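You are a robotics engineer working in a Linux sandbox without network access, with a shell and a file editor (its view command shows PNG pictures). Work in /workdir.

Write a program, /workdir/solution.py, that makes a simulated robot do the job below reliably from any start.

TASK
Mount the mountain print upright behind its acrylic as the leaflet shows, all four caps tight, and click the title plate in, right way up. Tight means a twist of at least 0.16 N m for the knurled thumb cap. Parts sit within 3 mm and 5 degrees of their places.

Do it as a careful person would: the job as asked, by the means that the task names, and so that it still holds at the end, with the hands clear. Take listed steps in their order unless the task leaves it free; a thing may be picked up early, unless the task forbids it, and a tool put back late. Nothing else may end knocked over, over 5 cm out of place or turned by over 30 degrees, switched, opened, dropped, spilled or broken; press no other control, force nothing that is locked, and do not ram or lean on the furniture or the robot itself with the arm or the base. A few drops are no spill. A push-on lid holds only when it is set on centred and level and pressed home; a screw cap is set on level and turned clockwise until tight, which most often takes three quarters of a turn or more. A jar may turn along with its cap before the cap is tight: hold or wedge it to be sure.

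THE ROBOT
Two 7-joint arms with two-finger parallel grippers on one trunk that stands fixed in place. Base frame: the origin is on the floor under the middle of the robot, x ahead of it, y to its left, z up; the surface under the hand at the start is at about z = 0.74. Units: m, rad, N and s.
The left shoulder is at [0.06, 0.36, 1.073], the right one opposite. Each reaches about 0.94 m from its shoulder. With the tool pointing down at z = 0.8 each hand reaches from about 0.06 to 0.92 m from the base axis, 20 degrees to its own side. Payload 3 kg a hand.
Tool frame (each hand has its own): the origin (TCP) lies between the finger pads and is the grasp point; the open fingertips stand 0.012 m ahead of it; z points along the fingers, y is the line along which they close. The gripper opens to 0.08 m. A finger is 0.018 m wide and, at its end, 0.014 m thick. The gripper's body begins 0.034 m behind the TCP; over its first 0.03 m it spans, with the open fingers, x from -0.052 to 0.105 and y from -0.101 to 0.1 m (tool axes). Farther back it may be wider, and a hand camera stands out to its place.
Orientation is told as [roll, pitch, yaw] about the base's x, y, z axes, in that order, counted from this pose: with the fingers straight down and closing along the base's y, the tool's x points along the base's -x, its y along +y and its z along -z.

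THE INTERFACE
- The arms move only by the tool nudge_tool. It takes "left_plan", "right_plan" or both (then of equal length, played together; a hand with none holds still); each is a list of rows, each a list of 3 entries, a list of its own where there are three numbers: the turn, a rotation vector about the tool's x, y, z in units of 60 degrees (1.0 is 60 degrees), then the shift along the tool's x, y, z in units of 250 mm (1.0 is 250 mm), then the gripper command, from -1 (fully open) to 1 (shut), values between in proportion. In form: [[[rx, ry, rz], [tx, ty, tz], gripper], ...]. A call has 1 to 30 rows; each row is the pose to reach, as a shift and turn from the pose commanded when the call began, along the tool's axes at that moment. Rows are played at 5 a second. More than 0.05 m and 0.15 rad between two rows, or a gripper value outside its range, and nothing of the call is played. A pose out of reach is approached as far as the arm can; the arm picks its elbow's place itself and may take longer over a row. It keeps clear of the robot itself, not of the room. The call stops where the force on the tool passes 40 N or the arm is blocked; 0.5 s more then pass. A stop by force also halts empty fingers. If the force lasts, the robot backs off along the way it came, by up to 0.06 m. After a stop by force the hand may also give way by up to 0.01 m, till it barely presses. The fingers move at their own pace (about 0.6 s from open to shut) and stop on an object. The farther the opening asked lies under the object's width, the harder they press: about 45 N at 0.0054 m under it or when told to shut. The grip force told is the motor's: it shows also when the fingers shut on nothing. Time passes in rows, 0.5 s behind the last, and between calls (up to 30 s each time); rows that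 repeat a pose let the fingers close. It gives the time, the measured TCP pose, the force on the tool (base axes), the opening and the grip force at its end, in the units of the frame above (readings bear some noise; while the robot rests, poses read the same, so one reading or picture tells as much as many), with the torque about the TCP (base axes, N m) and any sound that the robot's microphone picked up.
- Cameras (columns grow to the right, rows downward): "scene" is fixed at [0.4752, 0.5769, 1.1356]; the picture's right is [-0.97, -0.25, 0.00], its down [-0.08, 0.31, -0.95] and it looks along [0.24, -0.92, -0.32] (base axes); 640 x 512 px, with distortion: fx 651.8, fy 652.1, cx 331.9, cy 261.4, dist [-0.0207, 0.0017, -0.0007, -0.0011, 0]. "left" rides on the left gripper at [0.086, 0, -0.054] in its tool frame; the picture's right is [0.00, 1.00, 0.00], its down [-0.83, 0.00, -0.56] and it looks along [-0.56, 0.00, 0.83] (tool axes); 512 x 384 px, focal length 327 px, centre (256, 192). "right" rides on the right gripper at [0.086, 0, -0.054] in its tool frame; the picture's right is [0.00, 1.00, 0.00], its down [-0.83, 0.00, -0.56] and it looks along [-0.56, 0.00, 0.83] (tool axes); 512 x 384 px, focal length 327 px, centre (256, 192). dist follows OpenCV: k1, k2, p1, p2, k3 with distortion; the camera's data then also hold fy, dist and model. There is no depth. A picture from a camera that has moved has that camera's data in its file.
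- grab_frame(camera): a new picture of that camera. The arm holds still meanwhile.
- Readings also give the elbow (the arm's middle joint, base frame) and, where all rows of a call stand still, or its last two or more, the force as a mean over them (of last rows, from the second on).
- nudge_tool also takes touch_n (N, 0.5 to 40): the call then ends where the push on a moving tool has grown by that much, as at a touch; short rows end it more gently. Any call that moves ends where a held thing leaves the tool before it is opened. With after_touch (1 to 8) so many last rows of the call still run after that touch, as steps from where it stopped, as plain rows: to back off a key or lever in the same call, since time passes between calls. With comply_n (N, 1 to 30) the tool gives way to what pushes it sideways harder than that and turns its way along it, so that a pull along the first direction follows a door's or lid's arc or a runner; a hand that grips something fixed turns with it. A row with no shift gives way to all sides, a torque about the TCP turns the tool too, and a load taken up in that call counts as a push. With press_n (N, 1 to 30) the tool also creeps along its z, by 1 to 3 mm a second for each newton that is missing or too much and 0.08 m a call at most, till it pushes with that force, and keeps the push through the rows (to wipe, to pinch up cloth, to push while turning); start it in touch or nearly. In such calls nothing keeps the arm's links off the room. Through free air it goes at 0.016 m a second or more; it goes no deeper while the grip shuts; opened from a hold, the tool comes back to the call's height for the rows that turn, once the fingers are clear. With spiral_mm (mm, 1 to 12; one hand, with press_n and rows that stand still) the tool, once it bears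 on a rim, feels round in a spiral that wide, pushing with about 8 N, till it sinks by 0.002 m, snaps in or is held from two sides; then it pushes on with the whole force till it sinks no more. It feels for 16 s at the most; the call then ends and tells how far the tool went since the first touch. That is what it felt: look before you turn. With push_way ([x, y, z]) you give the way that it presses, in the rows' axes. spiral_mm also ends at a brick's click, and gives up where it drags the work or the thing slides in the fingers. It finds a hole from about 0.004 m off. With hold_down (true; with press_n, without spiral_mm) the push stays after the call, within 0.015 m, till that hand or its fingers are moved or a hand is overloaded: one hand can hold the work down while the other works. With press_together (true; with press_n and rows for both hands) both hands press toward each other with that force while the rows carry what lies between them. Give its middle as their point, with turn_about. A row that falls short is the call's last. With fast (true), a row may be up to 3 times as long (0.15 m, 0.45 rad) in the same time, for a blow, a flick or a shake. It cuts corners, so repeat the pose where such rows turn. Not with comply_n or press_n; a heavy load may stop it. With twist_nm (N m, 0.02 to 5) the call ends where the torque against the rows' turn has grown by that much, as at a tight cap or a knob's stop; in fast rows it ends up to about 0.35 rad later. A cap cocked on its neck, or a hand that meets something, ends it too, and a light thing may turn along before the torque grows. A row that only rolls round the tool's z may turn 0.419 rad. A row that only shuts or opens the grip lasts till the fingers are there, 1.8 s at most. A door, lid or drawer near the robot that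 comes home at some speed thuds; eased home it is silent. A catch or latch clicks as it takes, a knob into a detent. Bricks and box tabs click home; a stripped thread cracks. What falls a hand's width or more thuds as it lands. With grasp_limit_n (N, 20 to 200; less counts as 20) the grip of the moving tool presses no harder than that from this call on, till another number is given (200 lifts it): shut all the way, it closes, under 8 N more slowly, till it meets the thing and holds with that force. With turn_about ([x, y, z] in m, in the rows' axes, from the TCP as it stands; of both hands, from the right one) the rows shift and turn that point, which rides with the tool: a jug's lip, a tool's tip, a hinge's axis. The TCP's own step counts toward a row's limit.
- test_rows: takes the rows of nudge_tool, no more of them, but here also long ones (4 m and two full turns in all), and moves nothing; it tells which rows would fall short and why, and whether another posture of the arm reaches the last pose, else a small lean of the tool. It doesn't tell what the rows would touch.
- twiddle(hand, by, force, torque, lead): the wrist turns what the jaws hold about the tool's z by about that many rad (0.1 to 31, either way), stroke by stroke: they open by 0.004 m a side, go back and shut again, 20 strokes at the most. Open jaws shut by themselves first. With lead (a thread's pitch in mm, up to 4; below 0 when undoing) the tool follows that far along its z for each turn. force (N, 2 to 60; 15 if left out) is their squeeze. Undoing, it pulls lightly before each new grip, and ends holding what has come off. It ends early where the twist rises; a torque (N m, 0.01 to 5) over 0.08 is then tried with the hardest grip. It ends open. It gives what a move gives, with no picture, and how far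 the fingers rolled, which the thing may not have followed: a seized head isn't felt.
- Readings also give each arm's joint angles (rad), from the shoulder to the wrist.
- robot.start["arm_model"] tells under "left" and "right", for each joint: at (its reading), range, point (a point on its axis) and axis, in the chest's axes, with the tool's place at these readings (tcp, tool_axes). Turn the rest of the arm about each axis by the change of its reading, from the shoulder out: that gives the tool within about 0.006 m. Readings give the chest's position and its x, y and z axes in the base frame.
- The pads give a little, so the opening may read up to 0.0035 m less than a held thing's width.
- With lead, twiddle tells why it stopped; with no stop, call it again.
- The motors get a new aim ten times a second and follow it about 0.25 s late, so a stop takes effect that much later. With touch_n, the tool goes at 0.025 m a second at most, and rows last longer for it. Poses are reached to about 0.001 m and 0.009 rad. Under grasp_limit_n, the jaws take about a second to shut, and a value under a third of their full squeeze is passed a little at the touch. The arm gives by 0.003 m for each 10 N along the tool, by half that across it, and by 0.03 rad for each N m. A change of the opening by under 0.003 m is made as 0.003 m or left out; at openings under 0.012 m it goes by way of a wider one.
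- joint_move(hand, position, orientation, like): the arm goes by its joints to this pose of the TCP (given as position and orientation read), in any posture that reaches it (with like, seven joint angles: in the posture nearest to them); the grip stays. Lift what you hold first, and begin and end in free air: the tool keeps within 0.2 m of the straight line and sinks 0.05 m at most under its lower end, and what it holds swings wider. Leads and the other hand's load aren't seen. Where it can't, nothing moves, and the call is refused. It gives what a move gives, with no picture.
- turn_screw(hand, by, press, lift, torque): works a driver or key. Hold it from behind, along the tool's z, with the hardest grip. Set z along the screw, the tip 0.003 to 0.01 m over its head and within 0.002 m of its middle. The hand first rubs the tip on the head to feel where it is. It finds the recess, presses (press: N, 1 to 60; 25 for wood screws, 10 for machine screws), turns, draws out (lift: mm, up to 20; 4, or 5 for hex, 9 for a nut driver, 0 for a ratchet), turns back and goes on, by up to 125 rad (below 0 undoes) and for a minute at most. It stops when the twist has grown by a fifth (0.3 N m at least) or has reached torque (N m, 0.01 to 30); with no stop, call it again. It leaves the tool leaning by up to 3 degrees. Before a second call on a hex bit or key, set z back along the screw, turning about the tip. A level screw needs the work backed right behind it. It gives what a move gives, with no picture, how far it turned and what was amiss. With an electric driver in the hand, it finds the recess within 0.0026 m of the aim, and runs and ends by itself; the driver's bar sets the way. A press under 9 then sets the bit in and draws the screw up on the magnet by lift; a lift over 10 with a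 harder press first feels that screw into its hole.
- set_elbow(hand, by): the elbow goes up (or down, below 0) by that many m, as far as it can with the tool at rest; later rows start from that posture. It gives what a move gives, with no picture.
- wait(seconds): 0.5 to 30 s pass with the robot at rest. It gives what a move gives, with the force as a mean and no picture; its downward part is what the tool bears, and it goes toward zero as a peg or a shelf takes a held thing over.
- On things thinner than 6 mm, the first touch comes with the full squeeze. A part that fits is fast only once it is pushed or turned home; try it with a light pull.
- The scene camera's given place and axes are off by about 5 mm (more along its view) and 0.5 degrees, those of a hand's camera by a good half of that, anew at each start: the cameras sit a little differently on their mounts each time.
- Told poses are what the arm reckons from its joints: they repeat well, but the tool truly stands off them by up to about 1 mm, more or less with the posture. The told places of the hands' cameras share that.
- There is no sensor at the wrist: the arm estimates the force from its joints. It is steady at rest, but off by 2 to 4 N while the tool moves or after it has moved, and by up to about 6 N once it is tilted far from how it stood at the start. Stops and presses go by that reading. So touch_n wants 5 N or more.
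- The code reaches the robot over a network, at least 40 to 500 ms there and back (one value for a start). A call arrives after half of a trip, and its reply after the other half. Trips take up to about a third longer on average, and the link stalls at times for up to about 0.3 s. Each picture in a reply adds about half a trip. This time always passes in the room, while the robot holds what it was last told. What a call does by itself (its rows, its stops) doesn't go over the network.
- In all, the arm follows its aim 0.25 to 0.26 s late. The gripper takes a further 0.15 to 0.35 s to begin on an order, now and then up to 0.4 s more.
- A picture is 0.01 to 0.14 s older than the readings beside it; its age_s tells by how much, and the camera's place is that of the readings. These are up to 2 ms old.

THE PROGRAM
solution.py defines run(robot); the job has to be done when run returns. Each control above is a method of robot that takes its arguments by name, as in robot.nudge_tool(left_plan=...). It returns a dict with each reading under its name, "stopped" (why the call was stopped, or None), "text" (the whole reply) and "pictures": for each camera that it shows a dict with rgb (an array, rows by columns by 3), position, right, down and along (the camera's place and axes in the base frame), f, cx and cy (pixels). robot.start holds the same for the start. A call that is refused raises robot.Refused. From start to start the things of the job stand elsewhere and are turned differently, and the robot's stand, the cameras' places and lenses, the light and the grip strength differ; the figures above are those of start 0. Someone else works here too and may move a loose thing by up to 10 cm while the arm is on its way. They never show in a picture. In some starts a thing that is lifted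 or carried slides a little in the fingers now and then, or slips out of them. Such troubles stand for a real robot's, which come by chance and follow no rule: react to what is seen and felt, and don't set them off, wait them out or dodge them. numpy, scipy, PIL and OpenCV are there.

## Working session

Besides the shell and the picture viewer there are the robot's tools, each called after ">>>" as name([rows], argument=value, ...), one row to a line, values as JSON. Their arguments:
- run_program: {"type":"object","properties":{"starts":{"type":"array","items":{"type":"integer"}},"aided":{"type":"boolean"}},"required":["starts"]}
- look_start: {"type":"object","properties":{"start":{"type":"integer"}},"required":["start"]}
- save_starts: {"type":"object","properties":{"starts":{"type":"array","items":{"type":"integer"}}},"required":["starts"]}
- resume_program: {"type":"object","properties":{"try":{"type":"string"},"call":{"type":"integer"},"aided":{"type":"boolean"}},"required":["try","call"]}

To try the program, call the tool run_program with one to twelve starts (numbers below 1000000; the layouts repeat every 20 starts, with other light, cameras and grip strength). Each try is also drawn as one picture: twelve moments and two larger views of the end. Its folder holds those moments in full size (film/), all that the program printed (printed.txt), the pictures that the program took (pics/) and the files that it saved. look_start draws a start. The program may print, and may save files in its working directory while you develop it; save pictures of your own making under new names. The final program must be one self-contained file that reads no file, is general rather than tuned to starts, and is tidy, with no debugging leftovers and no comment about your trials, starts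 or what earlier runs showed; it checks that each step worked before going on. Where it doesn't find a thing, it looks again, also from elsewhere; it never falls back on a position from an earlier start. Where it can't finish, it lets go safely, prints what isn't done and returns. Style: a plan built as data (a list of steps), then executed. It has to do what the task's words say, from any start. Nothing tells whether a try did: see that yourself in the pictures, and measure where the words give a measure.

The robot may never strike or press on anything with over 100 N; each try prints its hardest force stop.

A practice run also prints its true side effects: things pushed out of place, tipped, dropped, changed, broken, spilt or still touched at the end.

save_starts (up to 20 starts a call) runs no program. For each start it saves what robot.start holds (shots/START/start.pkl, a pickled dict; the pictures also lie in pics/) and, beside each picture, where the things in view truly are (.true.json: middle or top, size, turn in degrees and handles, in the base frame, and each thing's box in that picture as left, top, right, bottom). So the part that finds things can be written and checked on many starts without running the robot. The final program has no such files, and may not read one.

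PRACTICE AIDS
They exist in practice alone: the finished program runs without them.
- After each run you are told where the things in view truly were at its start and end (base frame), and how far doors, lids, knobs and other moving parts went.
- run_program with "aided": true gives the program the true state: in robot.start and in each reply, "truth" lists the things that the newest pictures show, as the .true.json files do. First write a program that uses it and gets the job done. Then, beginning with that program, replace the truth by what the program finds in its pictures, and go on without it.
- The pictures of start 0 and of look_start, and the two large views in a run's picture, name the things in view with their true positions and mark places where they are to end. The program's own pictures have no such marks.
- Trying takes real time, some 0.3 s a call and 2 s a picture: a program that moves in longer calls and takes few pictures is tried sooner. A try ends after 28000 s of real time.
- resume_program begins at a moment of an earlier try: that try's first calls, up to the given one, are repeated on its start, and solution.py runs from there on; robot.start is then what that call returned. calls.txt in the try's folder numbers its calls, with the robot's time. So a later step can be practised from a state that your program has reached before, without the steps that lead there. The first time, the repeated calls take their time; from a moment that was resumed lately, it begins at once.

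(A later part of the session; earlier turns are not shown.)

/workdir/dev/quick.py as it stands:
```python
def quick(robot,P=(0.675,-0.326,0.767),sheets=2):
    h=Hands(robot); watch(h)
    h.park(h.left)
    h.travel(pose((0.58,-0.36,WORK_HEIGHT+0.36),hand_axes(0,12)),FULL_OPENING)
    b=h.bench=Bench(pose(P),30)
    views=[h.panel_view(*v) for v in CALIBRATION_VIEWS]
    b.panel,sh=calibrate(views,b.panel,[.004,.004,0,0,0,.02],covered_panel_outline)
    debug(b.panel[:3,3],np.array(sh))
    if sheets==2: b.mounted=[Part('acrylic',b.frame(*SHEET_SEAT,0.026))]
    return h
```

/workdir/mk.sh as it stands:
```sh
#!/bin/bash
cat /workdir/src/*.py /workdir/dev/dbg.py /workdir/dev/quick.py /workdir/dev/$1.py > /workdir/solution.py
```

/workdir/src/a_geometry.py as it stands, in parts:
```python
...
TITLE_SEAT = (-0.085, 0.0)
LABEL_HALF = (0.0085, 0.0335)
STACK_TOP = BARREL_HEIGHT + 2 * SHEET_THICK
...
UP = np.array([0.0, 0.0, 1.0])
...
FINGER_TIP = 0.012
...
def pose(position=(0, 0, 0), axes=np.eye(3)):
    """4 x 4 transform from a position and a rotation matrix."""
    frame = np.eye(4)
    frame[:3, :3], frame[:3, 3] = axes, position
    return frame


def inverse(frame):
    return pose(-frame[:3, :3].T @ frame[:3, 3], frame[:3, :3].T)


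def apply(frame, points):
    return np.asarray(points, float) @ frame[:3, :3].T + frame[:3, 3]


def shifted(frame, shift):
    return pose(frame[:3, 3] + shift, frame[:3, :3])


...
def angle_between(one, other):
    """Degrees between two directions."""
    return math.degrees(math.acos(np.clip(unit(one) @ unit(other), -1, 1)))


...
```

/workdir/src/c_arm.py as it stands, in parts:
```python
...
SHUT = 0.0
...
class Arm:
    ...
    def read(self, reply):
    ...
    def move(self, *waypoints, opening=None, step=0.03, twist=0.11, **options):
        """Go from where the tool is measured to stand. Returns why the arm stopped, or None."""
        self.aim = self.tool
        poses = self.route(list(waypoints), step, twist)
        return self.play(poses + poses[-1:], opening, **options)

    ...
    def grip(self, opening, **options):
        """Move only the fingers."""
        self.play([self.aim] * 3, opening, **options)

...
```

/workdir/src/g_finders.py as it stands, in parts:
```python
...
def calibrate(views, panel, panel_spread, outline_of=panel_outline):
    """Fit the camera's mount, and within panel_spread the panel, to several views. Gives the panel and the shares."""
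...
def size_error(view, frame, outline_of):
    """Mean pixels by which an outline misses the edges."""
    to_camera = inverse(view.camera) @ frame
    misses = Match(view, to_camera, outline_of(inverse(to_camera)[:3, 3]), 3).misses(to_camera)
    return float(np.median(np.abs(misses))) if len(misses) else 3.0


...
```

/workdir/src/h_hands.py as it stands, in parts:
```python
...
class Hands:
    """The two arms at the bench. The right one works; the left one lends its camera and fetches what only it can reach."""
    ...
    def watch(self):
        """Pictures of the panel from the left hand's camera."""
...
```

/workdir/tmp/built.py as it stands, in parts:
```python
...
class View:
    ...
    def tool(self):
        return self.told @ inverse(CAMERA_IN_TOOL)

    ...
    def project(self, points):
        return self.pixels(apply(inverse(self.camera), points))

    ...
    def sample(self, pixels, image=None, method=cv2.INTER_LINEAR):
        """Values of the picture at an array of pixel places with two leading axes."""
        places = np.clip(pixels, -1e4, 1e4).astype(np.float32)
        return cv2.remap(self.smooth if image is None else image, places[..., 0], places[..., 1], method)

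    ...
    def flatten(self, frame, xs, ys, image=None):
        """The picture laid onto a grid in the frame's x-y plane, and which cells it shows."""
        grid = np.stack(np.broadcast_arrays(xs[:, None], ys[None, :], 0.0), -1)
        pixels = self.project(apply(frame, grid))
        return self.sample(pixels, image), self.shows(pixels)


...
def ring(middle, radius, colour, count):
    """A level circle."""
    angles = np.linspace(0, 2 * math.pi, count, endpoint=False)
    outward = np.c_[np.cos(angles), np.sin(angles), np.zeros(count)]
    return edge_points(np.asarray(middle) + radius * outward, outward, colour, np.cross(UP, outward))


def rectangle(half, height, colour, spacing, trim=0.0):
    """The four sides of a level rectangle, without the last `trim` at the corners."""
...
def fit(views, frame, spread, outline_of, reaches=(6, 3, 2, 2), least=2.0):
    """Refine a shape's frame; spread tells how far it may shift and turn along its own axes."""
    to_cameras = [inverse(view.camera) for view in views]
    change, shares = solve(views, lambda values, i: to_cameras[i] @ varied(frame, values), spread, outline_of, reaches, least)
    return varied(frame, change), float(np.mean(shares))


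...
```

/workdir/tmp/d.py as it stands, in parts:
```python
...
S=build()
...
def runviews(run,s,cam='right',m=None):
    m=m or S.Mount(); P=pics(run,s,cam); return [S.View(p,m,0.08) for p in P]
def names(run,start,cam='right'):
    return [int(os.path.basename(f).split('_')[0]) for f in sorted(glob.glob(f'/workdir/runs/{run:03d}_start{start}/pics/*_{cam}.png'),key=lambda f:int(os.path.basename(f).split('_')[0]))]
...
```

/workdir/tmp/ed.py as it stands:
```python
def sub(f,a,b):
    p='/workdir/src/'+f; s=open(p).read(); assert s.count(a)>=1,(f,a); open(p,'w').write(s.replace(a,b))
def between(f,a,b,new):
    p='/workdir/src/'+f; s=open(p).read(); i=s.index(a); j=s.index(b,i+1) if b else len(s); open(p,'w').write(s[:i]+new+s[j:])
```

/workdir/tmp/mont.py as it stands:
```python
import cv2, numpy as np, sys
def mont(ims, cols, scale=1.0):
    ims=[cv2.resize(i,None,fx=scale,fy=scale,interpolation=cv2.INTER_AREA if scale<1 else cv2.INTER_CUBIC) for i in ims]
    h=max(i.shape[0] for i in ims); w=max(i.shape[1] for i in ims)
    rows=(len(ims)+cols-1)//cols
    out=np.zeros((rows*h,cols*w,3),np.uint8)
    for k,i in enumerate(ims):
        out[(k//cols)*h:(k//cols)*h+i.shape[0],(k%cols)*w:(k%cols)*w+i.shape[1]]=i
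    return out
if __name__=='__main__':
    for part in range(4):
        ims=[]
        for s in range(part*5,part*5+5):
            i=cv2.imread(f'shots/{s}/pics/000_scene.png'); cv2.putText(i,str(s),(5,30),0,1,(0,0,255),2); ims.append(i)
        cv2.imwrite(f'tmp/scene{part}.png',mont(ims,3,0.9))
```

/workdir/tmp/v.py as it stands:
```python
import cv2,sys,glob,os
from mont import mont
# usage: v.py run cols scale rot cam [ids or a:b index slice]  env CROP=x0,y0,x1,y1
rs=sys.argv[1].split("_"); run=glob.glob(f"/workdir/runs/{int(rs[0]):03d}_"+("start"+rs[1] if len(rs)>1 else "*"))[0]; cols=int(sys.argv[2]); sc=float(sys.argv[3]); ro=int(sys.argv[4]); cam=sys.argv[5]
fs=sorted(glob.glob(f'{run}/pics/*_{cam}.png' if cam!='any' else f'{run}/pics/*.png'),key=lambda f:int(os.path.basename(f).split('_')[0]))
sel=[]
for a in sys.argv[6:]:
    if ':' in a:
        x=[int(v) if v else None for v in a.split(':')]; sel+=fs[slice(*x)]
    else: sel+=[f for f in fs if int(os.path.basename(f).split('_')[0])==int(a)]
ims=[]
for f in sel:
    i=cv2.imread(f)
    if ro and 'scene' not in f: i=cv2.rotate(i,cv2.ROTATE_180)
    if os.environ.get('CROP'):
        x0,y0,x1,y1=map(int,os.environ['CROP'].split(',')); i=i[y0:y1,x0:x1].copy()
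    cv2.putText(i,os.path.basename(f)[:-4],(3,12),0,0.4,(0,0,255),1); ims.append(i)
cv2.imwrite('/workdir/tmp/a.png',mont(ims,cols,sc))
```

>>> resume_program(try="025_start7", call=780)

```text
start 7: the program ran to its end; ended at 2078 s after 298 calls; force stops 0; side effects: none; picture: runs/026_start7/film.png
truly, at the start (base frame, m): spacer barrel middle [0.656, -0.179, 0.759], turned -76.0 degrees; spacer barrel middle [0.492, -0.099, 0.759], turned 5.0 degrees; spacer barrel middle [0.538, -0.193, 0.759], turned -39.0 degrees; spacer barrel middle [0.518, 0.084, 0.759], turned -45.0 degrees; mountain print middle [0.705, -0.037, 0.775], turned -90.0 degrees; acrylic cover middle [0.705, -0.617, 0.775], turned -90.0 degrees; knurled thumb cap middle [0.545, -0.527, 0.755], turned -90.0 degrees; knurled thumb cap middle [0.537, -0.6, 0.755], turned -179.0 degrees; knurled thumb cap middle [0.545, -0.647, 0.755], turned -90.0 degrees; knurled thumb cap middle [0.545, -0.707, 0.755], turned -90.0 degrees; title plate middle [0.52, -0.327, 0.759], turned -90.0 degrees; studded oak panel middle [0.675, -0.327, 0.775], turned -90.0 degrees; standoff job board middle [0.655, -0.327, 0.757], turned -90.0 degrees
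truly, at the end (base frame, m): spacer barrel middle [0.753, -0.247, 0.777], turned -91.0 degrees; spacer barrel middle [0.633, -0.247, 0.777], turned 8.0 degrees; spacer barrel middle [0.633, -0.406, 0.777], turned -83.0 degrees; mountain print middle [0.694, -0.326, 0.788], turned -90.0 degrees; acrylic cover middle [0.694, -0.326, 0.791], turned -90.0 degrees; knurled thumb cap middle [0.754, -0.247, 0.799], turned -94.0 degrees; knurled thumb cap middle [0.753, -0.407, 0.799], turned -164.0 degrees; knurled thumb cap middle [0.634, -0.247, 0.799], turned -49.0 degrees; knurled thumb cap middle [0.633, -0.407, 0.799], turned -73.0 degrees; title plate middle [0.588, -0.327, 0.768], turned -90.0 degrees; studded oak panel middle [0.673, -0.327, 0.775], turned -90.0 degrees; standoff job board middle [0.653, -0.327, 0.757], turned -90.0 degrees
the title is not where it was seen
[ 0.673 -0.326  0.767] [0.959 0.83  0.974 0.954 0.968]
refresh [-0.272  0.216] -0.02 0.94
title 0.7012 -0.6371 [0.64, 0.57]
title at [-0.154 -0.001  0.001] 0 6
   sight [-0.811 -0.138  0.079] 0.65
   in hand [-0.081 -0.    -0.927] 2.9 0.98
   SLID
   down [0.646 0.051 7.09 ] [ 1.1 -1.4 -0.9]
   SPIRAL [ 0.346 -0.449  1.59 ]
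   touch 2.4 False
   press 0.9 [-11.2  -2.5  31.2] []
title 0.6707 -0.8631 [0.72, 0.73]
title 0.748 -0.6767 [0.21, 0.52, 0.6]
title at [-0.084 -0.001  0.009] 0 5
   title gap 1.3 0.0012
MISHAP the title plate is not home
refresh [ 0.326 -0.116] 0.02 0.74
title 0.689 -0.823 [0.63, 0.74]
title 0.748 -0.6915 [0.61, 0.75, 0.45]
title at [-0.085  0.     0.009] 0 6
   sight [-1.141  0.237  0.128] 0.5
MISHAP the title is not where it was seen
refresh [-0.056  0.013] -0.0 0.75
title 0.7012 -0.8162 [0.71, 0.7]
title at [-0.084  0.     0.009] 0 5
   touch 1.1 False
   press 0.8 [-11.4  -3.2  29.8] []
title 0.7012 -0.6851 [0.78, 0.48]
title at [-0.085  0.001  0.009] 0 6
   title gap 1.3 0.0014
MISHAP the title plate is not home
refresh [ 0.083 -0.07 ] 0.0 0.75
title 0.7012 -0.7539 [0.69, 0.63]
title at [-0.084  0.     0.009] 0 5
   touch 1.2 False
   press 0.9 [-10.9  -2.2  29.1] []
title 0.6951 -0.877 [0.71, 0.73]
title 0.7398 -0.7654 [0.58, 0.78, 0.53]
title at [-0.084  0.     0.009] 0 5
   title gap 1.0 0.0009
MISHAP the title plate is not home
refresh [-0.062  0.152] -0.01 0.75
title 0.7134 -0.7777 [0.72, 0.63]
title at [-0.084  0.     0.009] 0 7
   sight [-0.544 -0.155  0.063] 0.5
MISHAP the title is not where it was seen
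refresh [ 0.262 -0.077] 0.01 0.76
title 0.7012 -0.6451 [0.63, 0.58]
title at [-0.084  0.001  0.01 ] 0 6
   sight [-1.018  0.111  0.109] 0.5
MISHAP the title is not where it was seen
refresh [-0.349  0.235] 0.02 0.76
title 0.7195 -0.7933 [0.79, 0.59]
title at [-0.085  0.     0.009] 0 6
   touch 1.2 False
   press 0.9 [-10.4  -2.9  28.3] []
title 0.7012 -0.66 [0.62, 0.62]
title at [-0.084  0.     0.009] 0 6
   title gap 1.3 0.0014
MISHAP the title plate is not home
refresh [ 0.466 -0.249] -0.02 0.75
title 0.7012 -0.6129 [0.71, 0.45]
title at [-0.085  0.001  0.01 ] 0 6
   sight [ 0.754 -0.042  0.08 ] 0.5
MISHAP the title is not where it was seen
```

```bash
cd /workdir && export PYTHONPATH=$PYTHONPATH:tmp && ls runs/026_start7/ runs/026_start7/pics | grep -v json | tr '\n' ' ' | cut -c1-900; python tmp/v.py 26 4 0.8 1 right 7:19
```

```text
runs/026_start7/: calls.txt film film.png log.txt pics printed.txt solution.py  runs/026_start7/pics: 1001_right.png 1005_right.png 1009_right.png 1012_right.png 1015_right.png 1019_right.png 1032_right.png 1035_right.png 1039_right.png 1043_right.png 1049_right.png 1052_right.png 1055_right.png 1058_right.png 1062_right.png 1066_right.png 1070_right.png 1073_right.png 1077_right.png 1080_right.png 1084_right.png 1088_right.png 1092_right.png 1095_right.png 1098_right.png 1101_right.png 1105_right.png 1118_right.png 1121_right.png 1125_right.png 1129_right.png 1132_right.png 1135_right.png 1138_right.png 1142_right.png 1147_right.png 852_right.png 855_right.png 858_right.png 862_right.png 865_right.png 868_right.png 871_right.png 874_right.png 878_right.png 881_right.png 884_right.png 888_right.png 892_right.png 896_right.png 904_right.png 923_right.png 926_right.png 930_right.png 934_ri
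```

View /workdir/tmp/a.png

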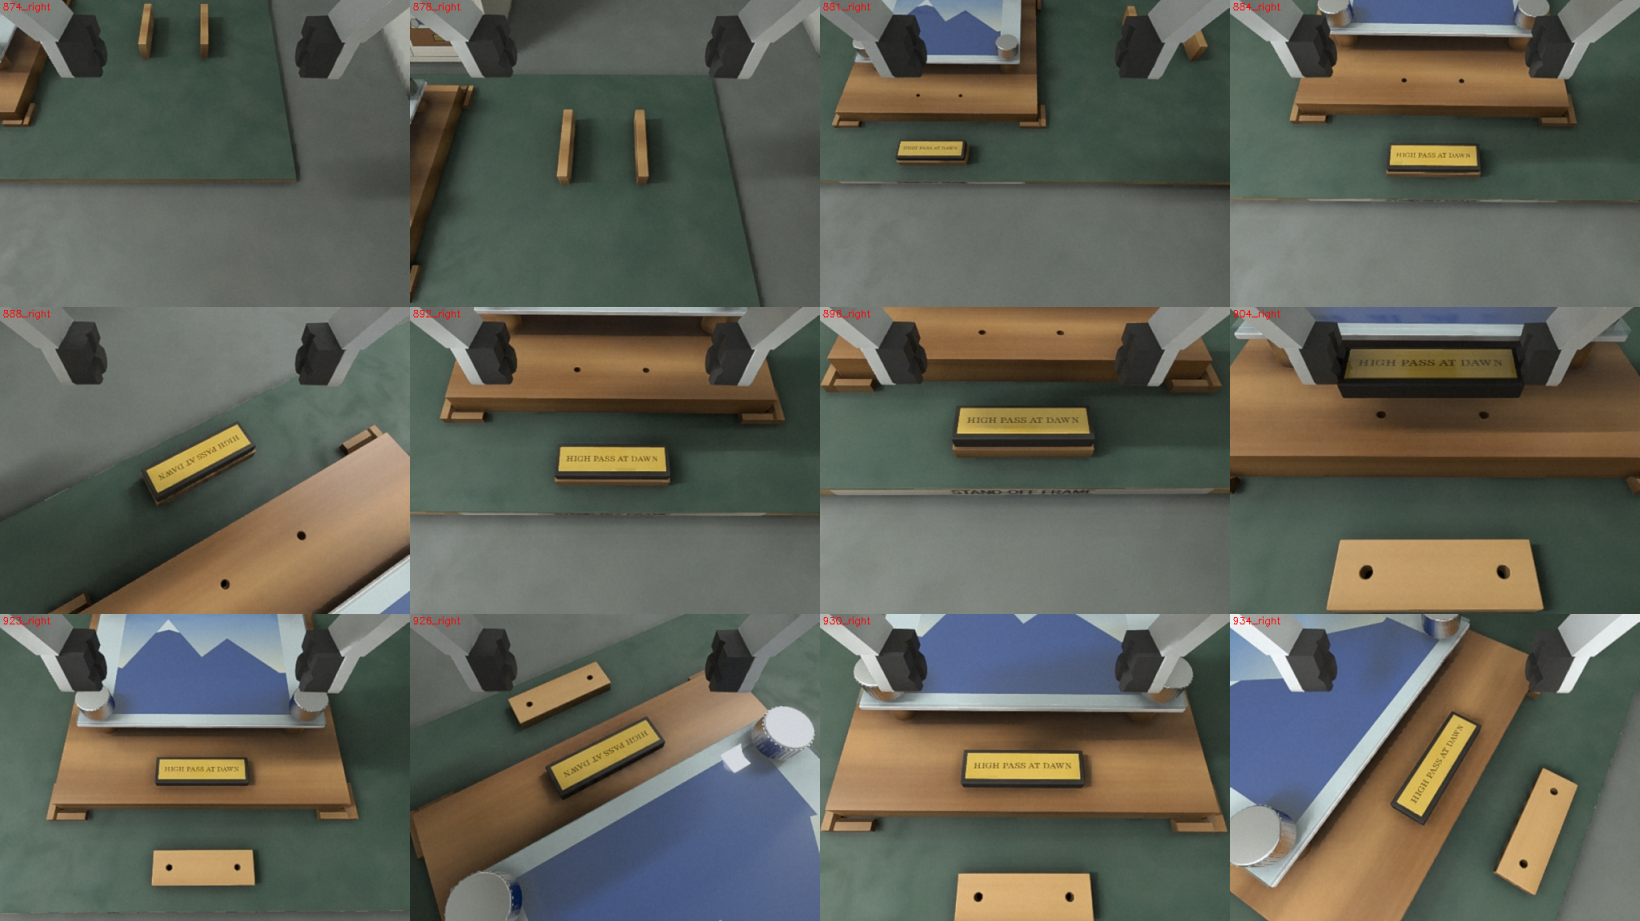

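```bash
cd /workdir && export PYTHONPATH=$PYTHONPATH:tmp && cat > tmp/t5.py <<'EOF'
from d import *
import pickle
V=runviews(26,7); N=names(26,7)
P,q=S.calibrate(V[:5],S.pose((0.673,-0.326,0.767)),[.004,.004,0,0,0,.02],S.covered_panel_outline)
from scipy.optimize import minimize
for nm,g,ids in (('holder',P@S.pose((-0.155,0,0)),(884,888,892,896)),('seat',P@S.pose((-0.085,0,0.009)),(923,926,930,934))):
    W=[V[N.index(i)] for i in ids]
    for hx in (0.0085,0.00875,0.009,0.00925):
      for hy in (0.033,0.0335,0.034):
        ol=lambda e:S.rectangle((hx,hy),0,S.GOLD,0.002,0.002)
        f,sh=S.fit(W,g,[.003,.003,.002,0.05,0.05,.03],ol,(8,5,3,2,2))
        err=np.mean([S.size_error(v,f,ol) for v in W])
        print(nm,hx,hy,round(sh,2),round(err,2),S.apply(S.inverse(P),f[:3,3])*1000,round(S.angle_between(f[:3,2],S.UP),1))
EOF
python tmp/t5.py
```

```text
holder 0.0085 0.033 0.8 0.32 [-154.8057   -1.4388    0.2146] 3.4
holder 0.0085 0.0335 0.73 0.41 [-154.6588   -0.9749   -0.0119] 3.3
holder 0.0085 0.034 0.71 0.35 [-154.8105   -0.4336    0.2152] 3.4
holder 0.00875 0.033 0.8 0.3 [-154.599    -1.4186   -0.0549] 5.3
holder 0.00875 0.0335 0.75 0.4 [-154.2561   -1.1037   -0.6065] 5.2
holder 0.00875 0.034 0.73 0.41 [-154.3042   -0.4918   -0.5207] 5.2
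holder 0.009 0.033 0.88 0.33 [-154.3455   -1.3793   -0.4051] 7.3
holder 0.009 0.0335 0.84 0.39 [-154.286    -1.3022   -0.599 ] 7.4
holder 0.009 0.034 0.8 0.36 [-154.3097   -0.5654   -0.5059] 7.3
holder 0.00925 0.033 0.79 0.37 [-154.2651   -1.3745   -0.5047] 8.2
holder 0.00925 0.0335 0.77 0.4 [-154.2463   -1.4447   -0.5808] 8.3
holder 0.00925 0.034 0.7 0.41 [-154.2575   -0.6141   -0.529 ] 8.2
seat 0.0085 0.033 0.87 0.41 [-84.343   -0.077    9.0458] 5.4
seat 0.0085 0.0335 0.8 0.53 [-84.3417  -0.0221   8.9004] 6.3
seat 0.0085 0.034 0.81 0.35 [-84.3439  -0.9968   8.9889] 5.8
seat 0.00875 0.033 0.77 0.46 [-84.1294  -0.0626   8.6089] 8.3
seat 0.00875 0.0335 0.76 0.57 [-84.1322   0.0128   8.4969] 8.8
seat 0.00875 0.034 0.73 0.43 [-84.1366  -0.9049   8.5379] 8.6
seat 0.009 0.033 0.81 0.31 [-83.9224  -0.0588   8.1958] 10.5
seat 0.009 0.0335 0.81 0.42 [-83.9337  -0.107    8.1131] 10.9
seat 0.009 0.034 0.78 0.43 [-83.9301  -0.8269   8.1287] 10.8
seat 0.00925 0.033 0.77 0.42 [-83.8753  -0.0708   8.2378] 12.3
seat 0.00925 0.0335 0.72 0.62 [-83.7611  -0.1565   7.8808] 12.0
seat 0.00925 0.034 0.73 0.49 [-83.8066  -0.8797   8.0146] 12.2
```

```bash
cd /workdir && export PYTHONPATH=$PYTHONPATH:tmp && sed -i 's/for hx in (0.0085,0.00875,0.009,0.00925)/for hx in (0.00775,0.008,0.00825)/; s/for hy in (0.033,0.0335,0.034)/for hy in (0.032,0.0325,0.033)/' tmp/t5.py && cat >> tmp/t5.py <<'EOF'
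ims=[]
for z,x,ids in ((0.000,-0.155,(884,888,892,896)),(0.009,-0.085,(923,926,930,934))):
  for i in ids:
    v=V[N.index(i)]
    flat,_=v.flatten(P@S.pose((x,0,z)),np.linspace(.02,-.02,201),np.linspace(.045,-.045,451),v.rgb)
    im=np.clip(flat[:,:,::-1],0,255).astype(np.uint8).copy()
    cv2.rectangle(im,(225-165,100-40),(225+165,100+40),(0,0,255),1); cv2.rectangle(im,(225-180,100-55),(225+180,100+55),(255,0,0),1)
    ims.append(im)
cv2.imwrite('tmp/a.png',mont(ims,4,1))
EOF
python tmp/t5.py
```

```text
holder 0.00775 0.032 0.7 0.38 [-154.8748   -0.4643    0.1696] 4.1
holder 0.00775 0.0325 0.7 0.56 [-154.8712   -1.7221    0.1828] 4.1
holder 0.00775 0.033 0.79 0.38 [-154.8754   -1.4602    0.1664] 3.9
holder 0.008 0.032 0.79 0.42 [-155.1849   -0.5795    0.8339] 0.7
holder 0.008 0.0325 0.81 0.46 [-155.1057   -1.596     1.115 ] 0.6
holder 0.008 0.033 0.84 0.4 [-155.1891   -1.3994    0.6916] 0.2
holder 0.00825 0.032 0.7 0.31 [-155.1276   -0.609     0.9921] 1.7
holder 0.00825 0.0325 0.75 0.38 [-155.1473   -1.599     1.0764] 2.1
holder 0.00825 0.033 0.85 0.35 [-155.073    -1.3986    0.7003] 0.1
seat 0.00775 0.032 0.71 0.62 [-85.0344   0.6416  10.6409] 5.3
seat 0.00775 0.0325 0.82 0.34 [-85.0568  -0.0408  10.6914] 5.7
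seat 0.00775 0.033 0.81 0.41 [-85.0366   0.0628  10.6016] 5.4
seat 0.008 0.032 0.9 0.2 [-84.7077   0.9253   9.9123] 0.5
seat 0.008 0.0325 0.93 0.24 [-84.7161   0.2568  10.0104] 0.6
seat 0.008 0.033 0.99 0.18 [-84.7005  -0.0114   9.8743] 0.5
seat 0.00825 0.032 0.8 0.24 [-84.5847   0.9597   9.5299] 1.8
seat 0.00825 0.0325 0.86 0.33 [-84.7148   0.4096   9.9305] 2.0
seat 0.00825 0.033 0.88 0.28 [-84.5844  -0.0369   9.5218] 1.7
```

View /workdir/tmp/a.png

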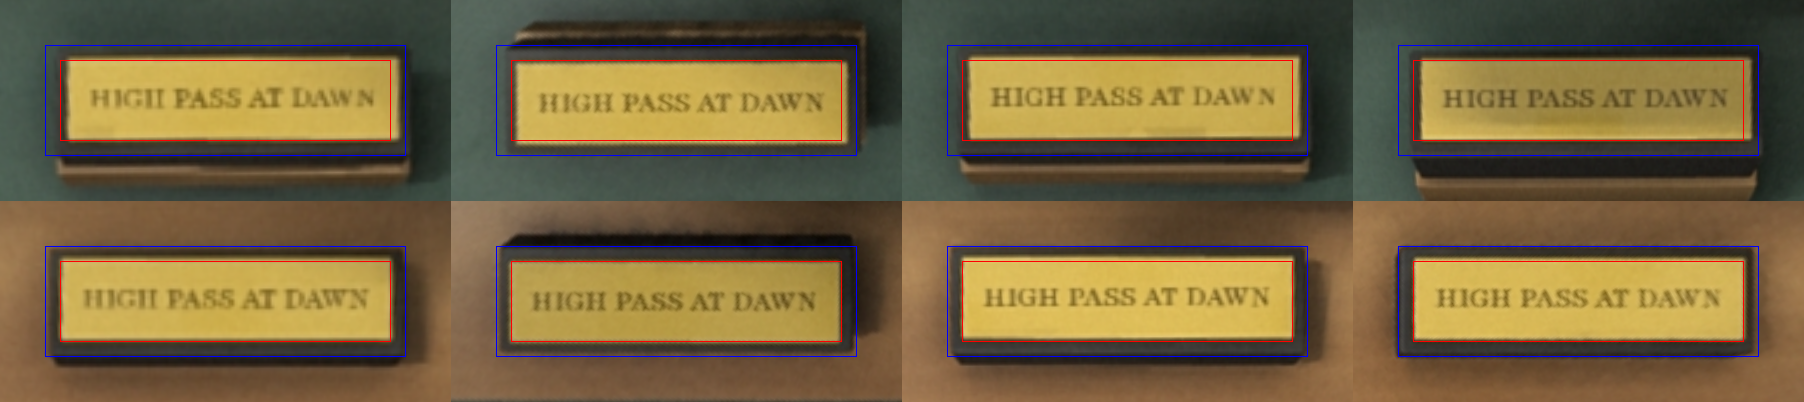

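```bash
cd /workdir && export PYTHONPATH=$PYTHONPATH:tmp && cat > tmp/t6.py <<'EOF'
from d import *
V=runviews(26,7); N=names(26,7)
P,q=S.calibrate(V[:5],S.pose((0.673,-0.326,0.767)),[.004,.004,0,0,0,.02],S.covered_panel_outline)
ol=lambda e:S.rectangle((.008,.033),0,S.GOLD,0.002,0.002)
ims=[]
for g,ids,k in ((P@S.pose((-0.155,0,0)),(884,888,892,896),896),(P@S.pose((-0.085,0,0.009)),(923,926,930,934),930),(P@S.pose((-0.085,0,0.009)),(923,926,930,934),926)):
    W=[V[N.index(i)] for i in ids]
    f,sh=S.fit(W,g,[.003,.003,.002,0.05,0.05,.03],ol,(8,5,3,2,2))
    v=V[N.index(k)]; side=1 if k==926 else -1
    zs=np.linspace(0.004,-0.024,141)
    pts=np.array([[(side*0.011,y,z) for y in np.linspace(.045,-.045,451)] for z in zs])
    im=v.sample(v.project(S.apply(f,pts)),v.rgb); prof=im[:,150:300].mean((1,2))
    print(k,' '.join('%.1f:%d'%(z*1000,p) for z,p in list(zip(zs,prof))[10:90:2]))
    ims.append(np.clip(im[:,:,::-1]*2,0,255).astype(np.uint8))
# holder top
W=[V[N.index(i)] for i in (904,923,926,930,934)]
ho=lambda e:np.vstack([S.ring((0,y,0),0.0025,S.DARK,12) for y in (-.025,.025)])
f,sh=S.fit(W,P@S.pose((-0.155,-0.001,-0.008)),[.003,.003,.002,0,0,.03],ho,(8,5,3,2,2)); print(S.apply(S.inverse(P),f[:3,3])*1000,sh)
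cv2.imwrite('tmp/a.png',mont(ims,3,1.3))
EOF
python tmp/t6.py
```

```text
896 2.0:52 1.6:53 1.2:54 0.8:57 0.4:58 0.0:58 -0.4:51 -0.8:44 -1.2:36 -1.6:30 -2.0:29 -2.4:28 -2.8:29 -3.2:29 -3.6:28 -4.0:28 -4.4:28 -4.8:28 -5.2:28 -5.6:28 -6.0:28 -6.4:26 -6.8:25 -7.2:34 -7.6:43 -8.0:60 -8.4:76 -8.8:77 -9.2:78 -9.6:82 -10.0:85 -10.4:84 -10.8:83 -11.2:76 -11.6:70 -12.0:68 -12.4:66 -12.8:65 -13.2:64 -13.6:63
930 2.0:63 1.6:64 1.2:62 0.8:58 0.4:54 0.0:50 -0.4:45 -0.8:40 -1.2:36 -1.6:33 -2.0:32 -2.4:32 -2.8:31 -3.2:31 -3.6:31 -4.0:31 -4.4:30 -4.8:31 -5.2:32 -5.6:33 -6.0:35 -6.4:40 -6.8:46 -7.2:52 -7.6:58 -8.0:62 -8.4:65 -8.8:68 -9.2:70 -9.6:71 -10.0:71 -10.4:72 -10.8:72 -11.2:73 -11.6:73 -12.0:73 -12.4:73 -12.8:73 -13.2:74 -13.6:75
926 2.0:50 1.6:47 1.2:43 0.8:39 0.4:34 0.0:29 -0.4:24 -0.8:21 -1.2:18 -1.6:16 -2.0:14 -2.4:14 -2.8:14 -3.2:14 -3.6:14 -4.0:14 -4.4:13 -4.8:13 -5.2:14 -5.6:15 -6.0:18 -6.4:23 -6.8:29 -7.2:35 -7.6:42 -8.0:48 -8.4:53 -8.8:56 -9.2:59 -9.6:60 -10.0:62 -10.4:64 -10.8:65 -11.2:66 -11.6:67 -12.0:68 -12.4:69 -12.8:69 -13.2:70 -13.6:70
[-154.6776   -1.1066   -8.7256] 0.8583333333333334
```

View /workdir/tmp/a.png

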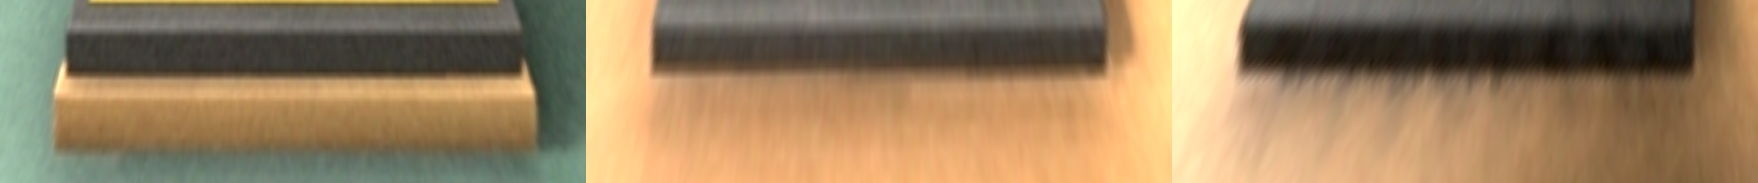

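```bash
cd /workdir && sed -n '822,862p' runs/026_start7/calls.txt | tr '\n' ';'; export PYTHONPATH=$PYTHONPATH:tmp; python - <<'EOF'
from ed import *
sub('a_geometry.py','LABEL_HALF = (0.0085, 0.0335)','LABEL_HALF = (0.008, 0.033)')
EOF
```

```text
822 1697.6 s nudge_tool;823 1701.4 s joint_move;824 1702.6 s nudge_tool;825 1702.6 s grab_frame;826 1704.0 s nudge_tool;827 1705.2 s joint_move;828 1706.6 s nudge_tool;829 1706.6 s grab_frame;830 1708.8 s nudge_tool;831 1709.8 s nudge_tool;832 1710.7 s nudge_tool;833 1711.7 s nudge_tool;834 1713.2 s nudge_tool;835 1715.0 s nudge_tool;836 1717.4 s nudge_tool;837 1717.4 s grab_frame;838 1718.6 s nudge_tool;839 1719.6 s nudge_tool;840 1720.5 s nudge_tool;841 1721.5 s nudge_tool;842 1723.1 s nudge_tool;843 1725.8 s nudge_tool;844 1727.4 s nudge_tool;845 1728.8 s nudge_tool;846 1730.2 s nudge_tool;847 1732.5 s nudge_tool;848 1735.5 s nudge_tool;849 1736.8 s nudge_tool;850 1737.8 s nudge_tool;851 1739.8 s nudge_tool;852 1740.8 s nudge_tool;853 1742.4 s nudge_tool;854 1743.6 s joint_move;855 1745.0 s nudge_tool;856 1745.1 s grab_frame;857 1749.7 s joint_move;858 1750.8 s nudge_tool;859 1750.8 s grab_frame;860 1752.3 s nudge_tool;861 1756.2 s joint_move;862 1757.4 s nudge_tool;
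```

View /workdir/runs/026_start7/film.png

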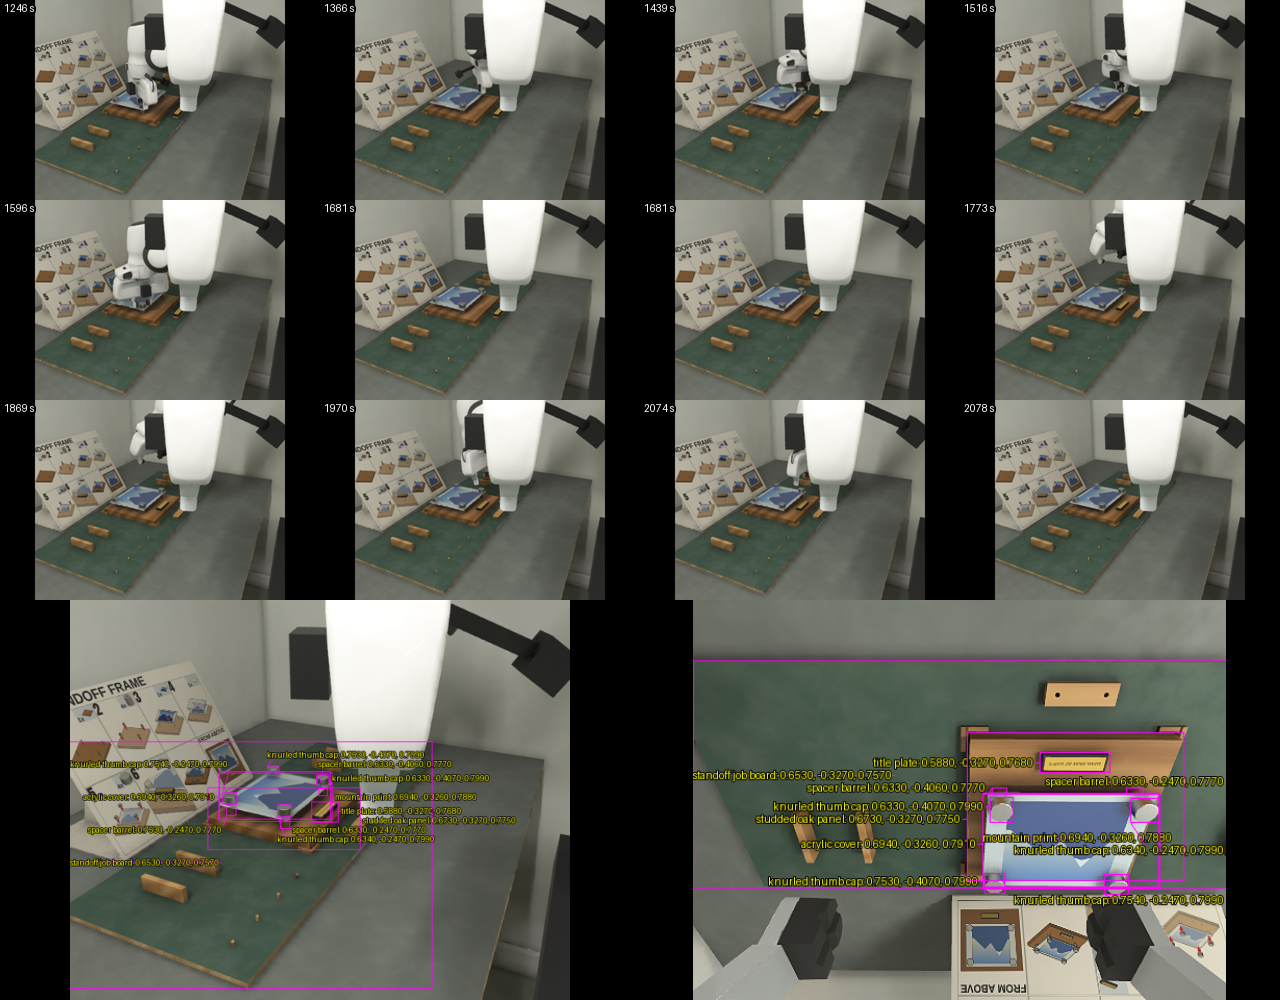

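```bash
cd /workdir && cat > dev/t3.py <<'EOF'
def run(robot):
    h=Hands(robot); watch(h); arm=h.arm; arm.asked=0
    z0=0.767+FINGER_TIP
    keys=set(robot.start)
    def push(tag,dy,fmax):
        top=shifted(T,[0,dy,0]); top[2,3]=z0+0.0125
        arm.move(shifted(top,UP*0.004)); arm.move(top); out=[]; f0=arm.force[2]
        for i in range(40):
            r=robot.nudge_tool(right_plan=[[[0,0,0],[0,0,0.0008/0.25],1]]*2); st=arm.read(r)
            out.append('%.1f:%d'%((arm.tool[2,3]-z0)*1000,arm.force[2]-f0))
            new=[(k,r[k]) for k in r if k not in keys and 'mean' not in k and 'so far' not in k]
            if new: out.append(str(new))
            if st or arm.force[2]>fmax: break
        print(tag,' '.join(out),st); arm.move(shifted(top,UP*0.004),step=0.004)
    T=arm.tool.copy()
    push('mid',0,36); push('left',0.025,36); push('right',-0.025,36); push('mid',0,12)
    # pull test
    g=T.copy(); g[2,3]=z0+0.0035
    arm.move(shifted(g,UP*0.02),opening=0.08); arm.move(g,step=0.004); arm.grip(SHUT,grasp_limit_n=200); out=[]; f0=arm.force[2]
    for i in range(16):
        r=robot.nudge_tool(right_plan=[[[0,0,0],[0,0,-0.0008/0.25],1]]*2); st=arm.read(r)
        out.append('%.1f:%d'%((arm.tool[2,3]-g[2,3])*1000,arm.force[2]-f0))
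        new=[(k,r[k]) for k in r if k not in keys and 'mean' not in k and 'so far' not in k]
        if new: out.append(str(new))
    print('pull',' '.join(out))
EOF
./mk.sh t3
```

```text
(no output)
```

>>> resume_program(try="026_start7", call=846)

```text
start 7: the program ran to its end; ended at 1843 s after 114 calls; force stops 1, the hardest at 41 N; side effects: none; picture: runs/027_start7/film.png
truly, at the start (base frame, m): spacer barrel middle [0.656, -0.179, 0.759], turned -76.0 degrees; spacer barrel middle [0.492, -0.099, 0.759], turned 5.0 degrees; spacer barrel middle [0.538, -0.193, 0.759], turned -39.0 degrees; spacer barrel middle [0.518, 0.084, 0.759], turned -45.0 degrees; mountain print middle [0.705, -0.037, 0.775], turned -90.0 degrees; acrylic cover middle [0.705, -0.617, 0.775], turned -90.0 degrees; knurled thumb cap middle [0.545, -0.527, 0.755], turned -90.0 degrees; knurled thumb cap middle [0.537, -0.6, 0.755], turned -179.0 degrees; knurled thumb cap middle [0.545, -0.647, 0.755], turned -90.0 degrees; knurled thumb cap middle [0.545, -0.707, 0.755], turned -90.0 degrees; title plate middle [0.52, -0.327, 0.759], turned -90.0 degrees; studded oak panel middle [0.675, -0.327, 0.775], turned -90.0 degrees; standoff job board middle [0.655, -0.327, 0.757], turned -90.0 degrees
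truly, at the end (base frame, m): spacer barrel middle [0.755, -0.257, 0.777], turned -90.0 degrees; spacer barrel middle [0.635, -0.257, 0.777], turned 8.0 degrees; spacer barrel middle [0.636, -0.416, 0.777], turned -83.0 degrees; mountain print middle [0.696, -0.336, 0.788], turned -90.0 degrees; acrylic cover middle [0.696, -0.336, 0.791], turned -90.0 degrees; knurled thumb cap middle [0.755, -0.257, 0.799], turned -93.0 degrees; knurled thumb cap middle [0.756, -0.417, 0.799], turned -163.0 degrees; knurled thumb cap middle [0.635, -0.257, 0.799], turned -49.0 degrees; title plate middle [0.59, -0.337, 0.768], turned -90.0 degrees; standoff job board middle [0.655, -0.336, 0.757], turned -90.0 degrees; studded oak panel middle [0.675, -0.337, 0.775], turned -90.0 degrees; leaflet middle [0.937, -0.254, 0.873], turned -89.0 degrees
mid 11.5:0 10.4:-1 10.2:1 10.2:1 10.2:3 10.1:6 10.0:8 10.0:8 10.0:11 9.9:13 9.9:15 9.9:15 10.0:17 9.2:18 [('heard', 'snap')] 9.1:19 9.1:21 9.1:21 9.1:24 9.1:26 9.1:28 9.1:28 9.0:31 9.0:33 9.0:35 None
left 10.1:0 10.2:0 9.2:0 9.2:2 9.1:5 9.1:7 9.1:7 9.0:10 9.0:12 9.0:14 9.0:14 8.9:16 8.9:19 8.9:21 8.9:23 8.9:23 8.8:26 8.8:28 8.8:31 8.8:30 8.8:33 8.8:34 8.7:37 None
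right 10.8:-1 9.9:0 10.0:0 9.3:1 9.3:2 9.2:5 9.2:7 9.2:9 9.2:9 9.1:12 9.1:14 9.1:16 9.1:16 9.1:18 9.0:21 9.0:23 9.0:26 9.0:26 9.0:28 8.9:30 8.9:33 8.9:32 8.9:35 9.2:1 [('stopped in row 2 (right hand)', 'the force on the tool passed its limit at 41 N (the readings are from after the stop); the commanded pose is now the measured one')] stopped in row 2 (right hand): the force on the tool passed its limit at 41 N (the readings are from after the stop); the commanded pose is now the measured one
mid 11.8:0 10.8:-1 9.8:0 9.9:0 9.2:0 9.2:2 9.1:4 9.1:7 9.1:9 9.1:9 9.0:11 9.0:14 None
pull 5.7:-1 5.7:-4 5.7:-6 5.5:-6 5.6:-8 5.6:-10 5.7:-13 5.7:-13 6.9:-14 8.0:-15 8.6:-14 8.5:-14 9.7:-14 10.7:-13 11.7:-13 12.8:-13
```

```bash
cd /workdir; ls; cat mk.sh; wc -l src/*.py dev/*.py
```

```text
dev
mk.sh
p.sh
pics
runs
shots
solution.py
src
start0
tmp
#!/bin/bash
cat /workdir/src/*.py /workdir/dev/dbg.py /workdir/dev/quick.py /workdir/dev/$1.py > /workdir/solution.py
   126 src/a_geometry.py
   229 src/b_camera.py
   256 src/c_arm.py
    83 src/d_shapes.py
   112 src/e_search.py
   137 src/f_bench.py
   175 src/g_finders.py
   228 src/h_hands.py
   206 src/i_parts.py
   168 src/j_studs.py
   155 src/k_sheets.py
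    95 src/l_title.py
    63 src/m_plan.py
    41 dev/base0.py
    59 dev/base1.py
    31 dev/c1.py
    25 dev/c2.py
    40 dev/c3.py
    32 dev/c4.py
    33 dev/dbg.py
    22 dev/e1.py
    44 dev/e2.py
    23 dev/e3.py
    33 dev/e4.py
    23 dev/e5.py
    28 dev/e6.py
     0 dev/full.py
    10 dev/quick.py
     8 dev/r1.py
    14 dev/r2.py
    30 dev/s1.py
    40 dev/s2.py
    22 dev/s3.py
    13 dev/s4.py
     6 dev/t1.py
     6 dev/t2.py
    25 dev/t3.py
  2641 total
```

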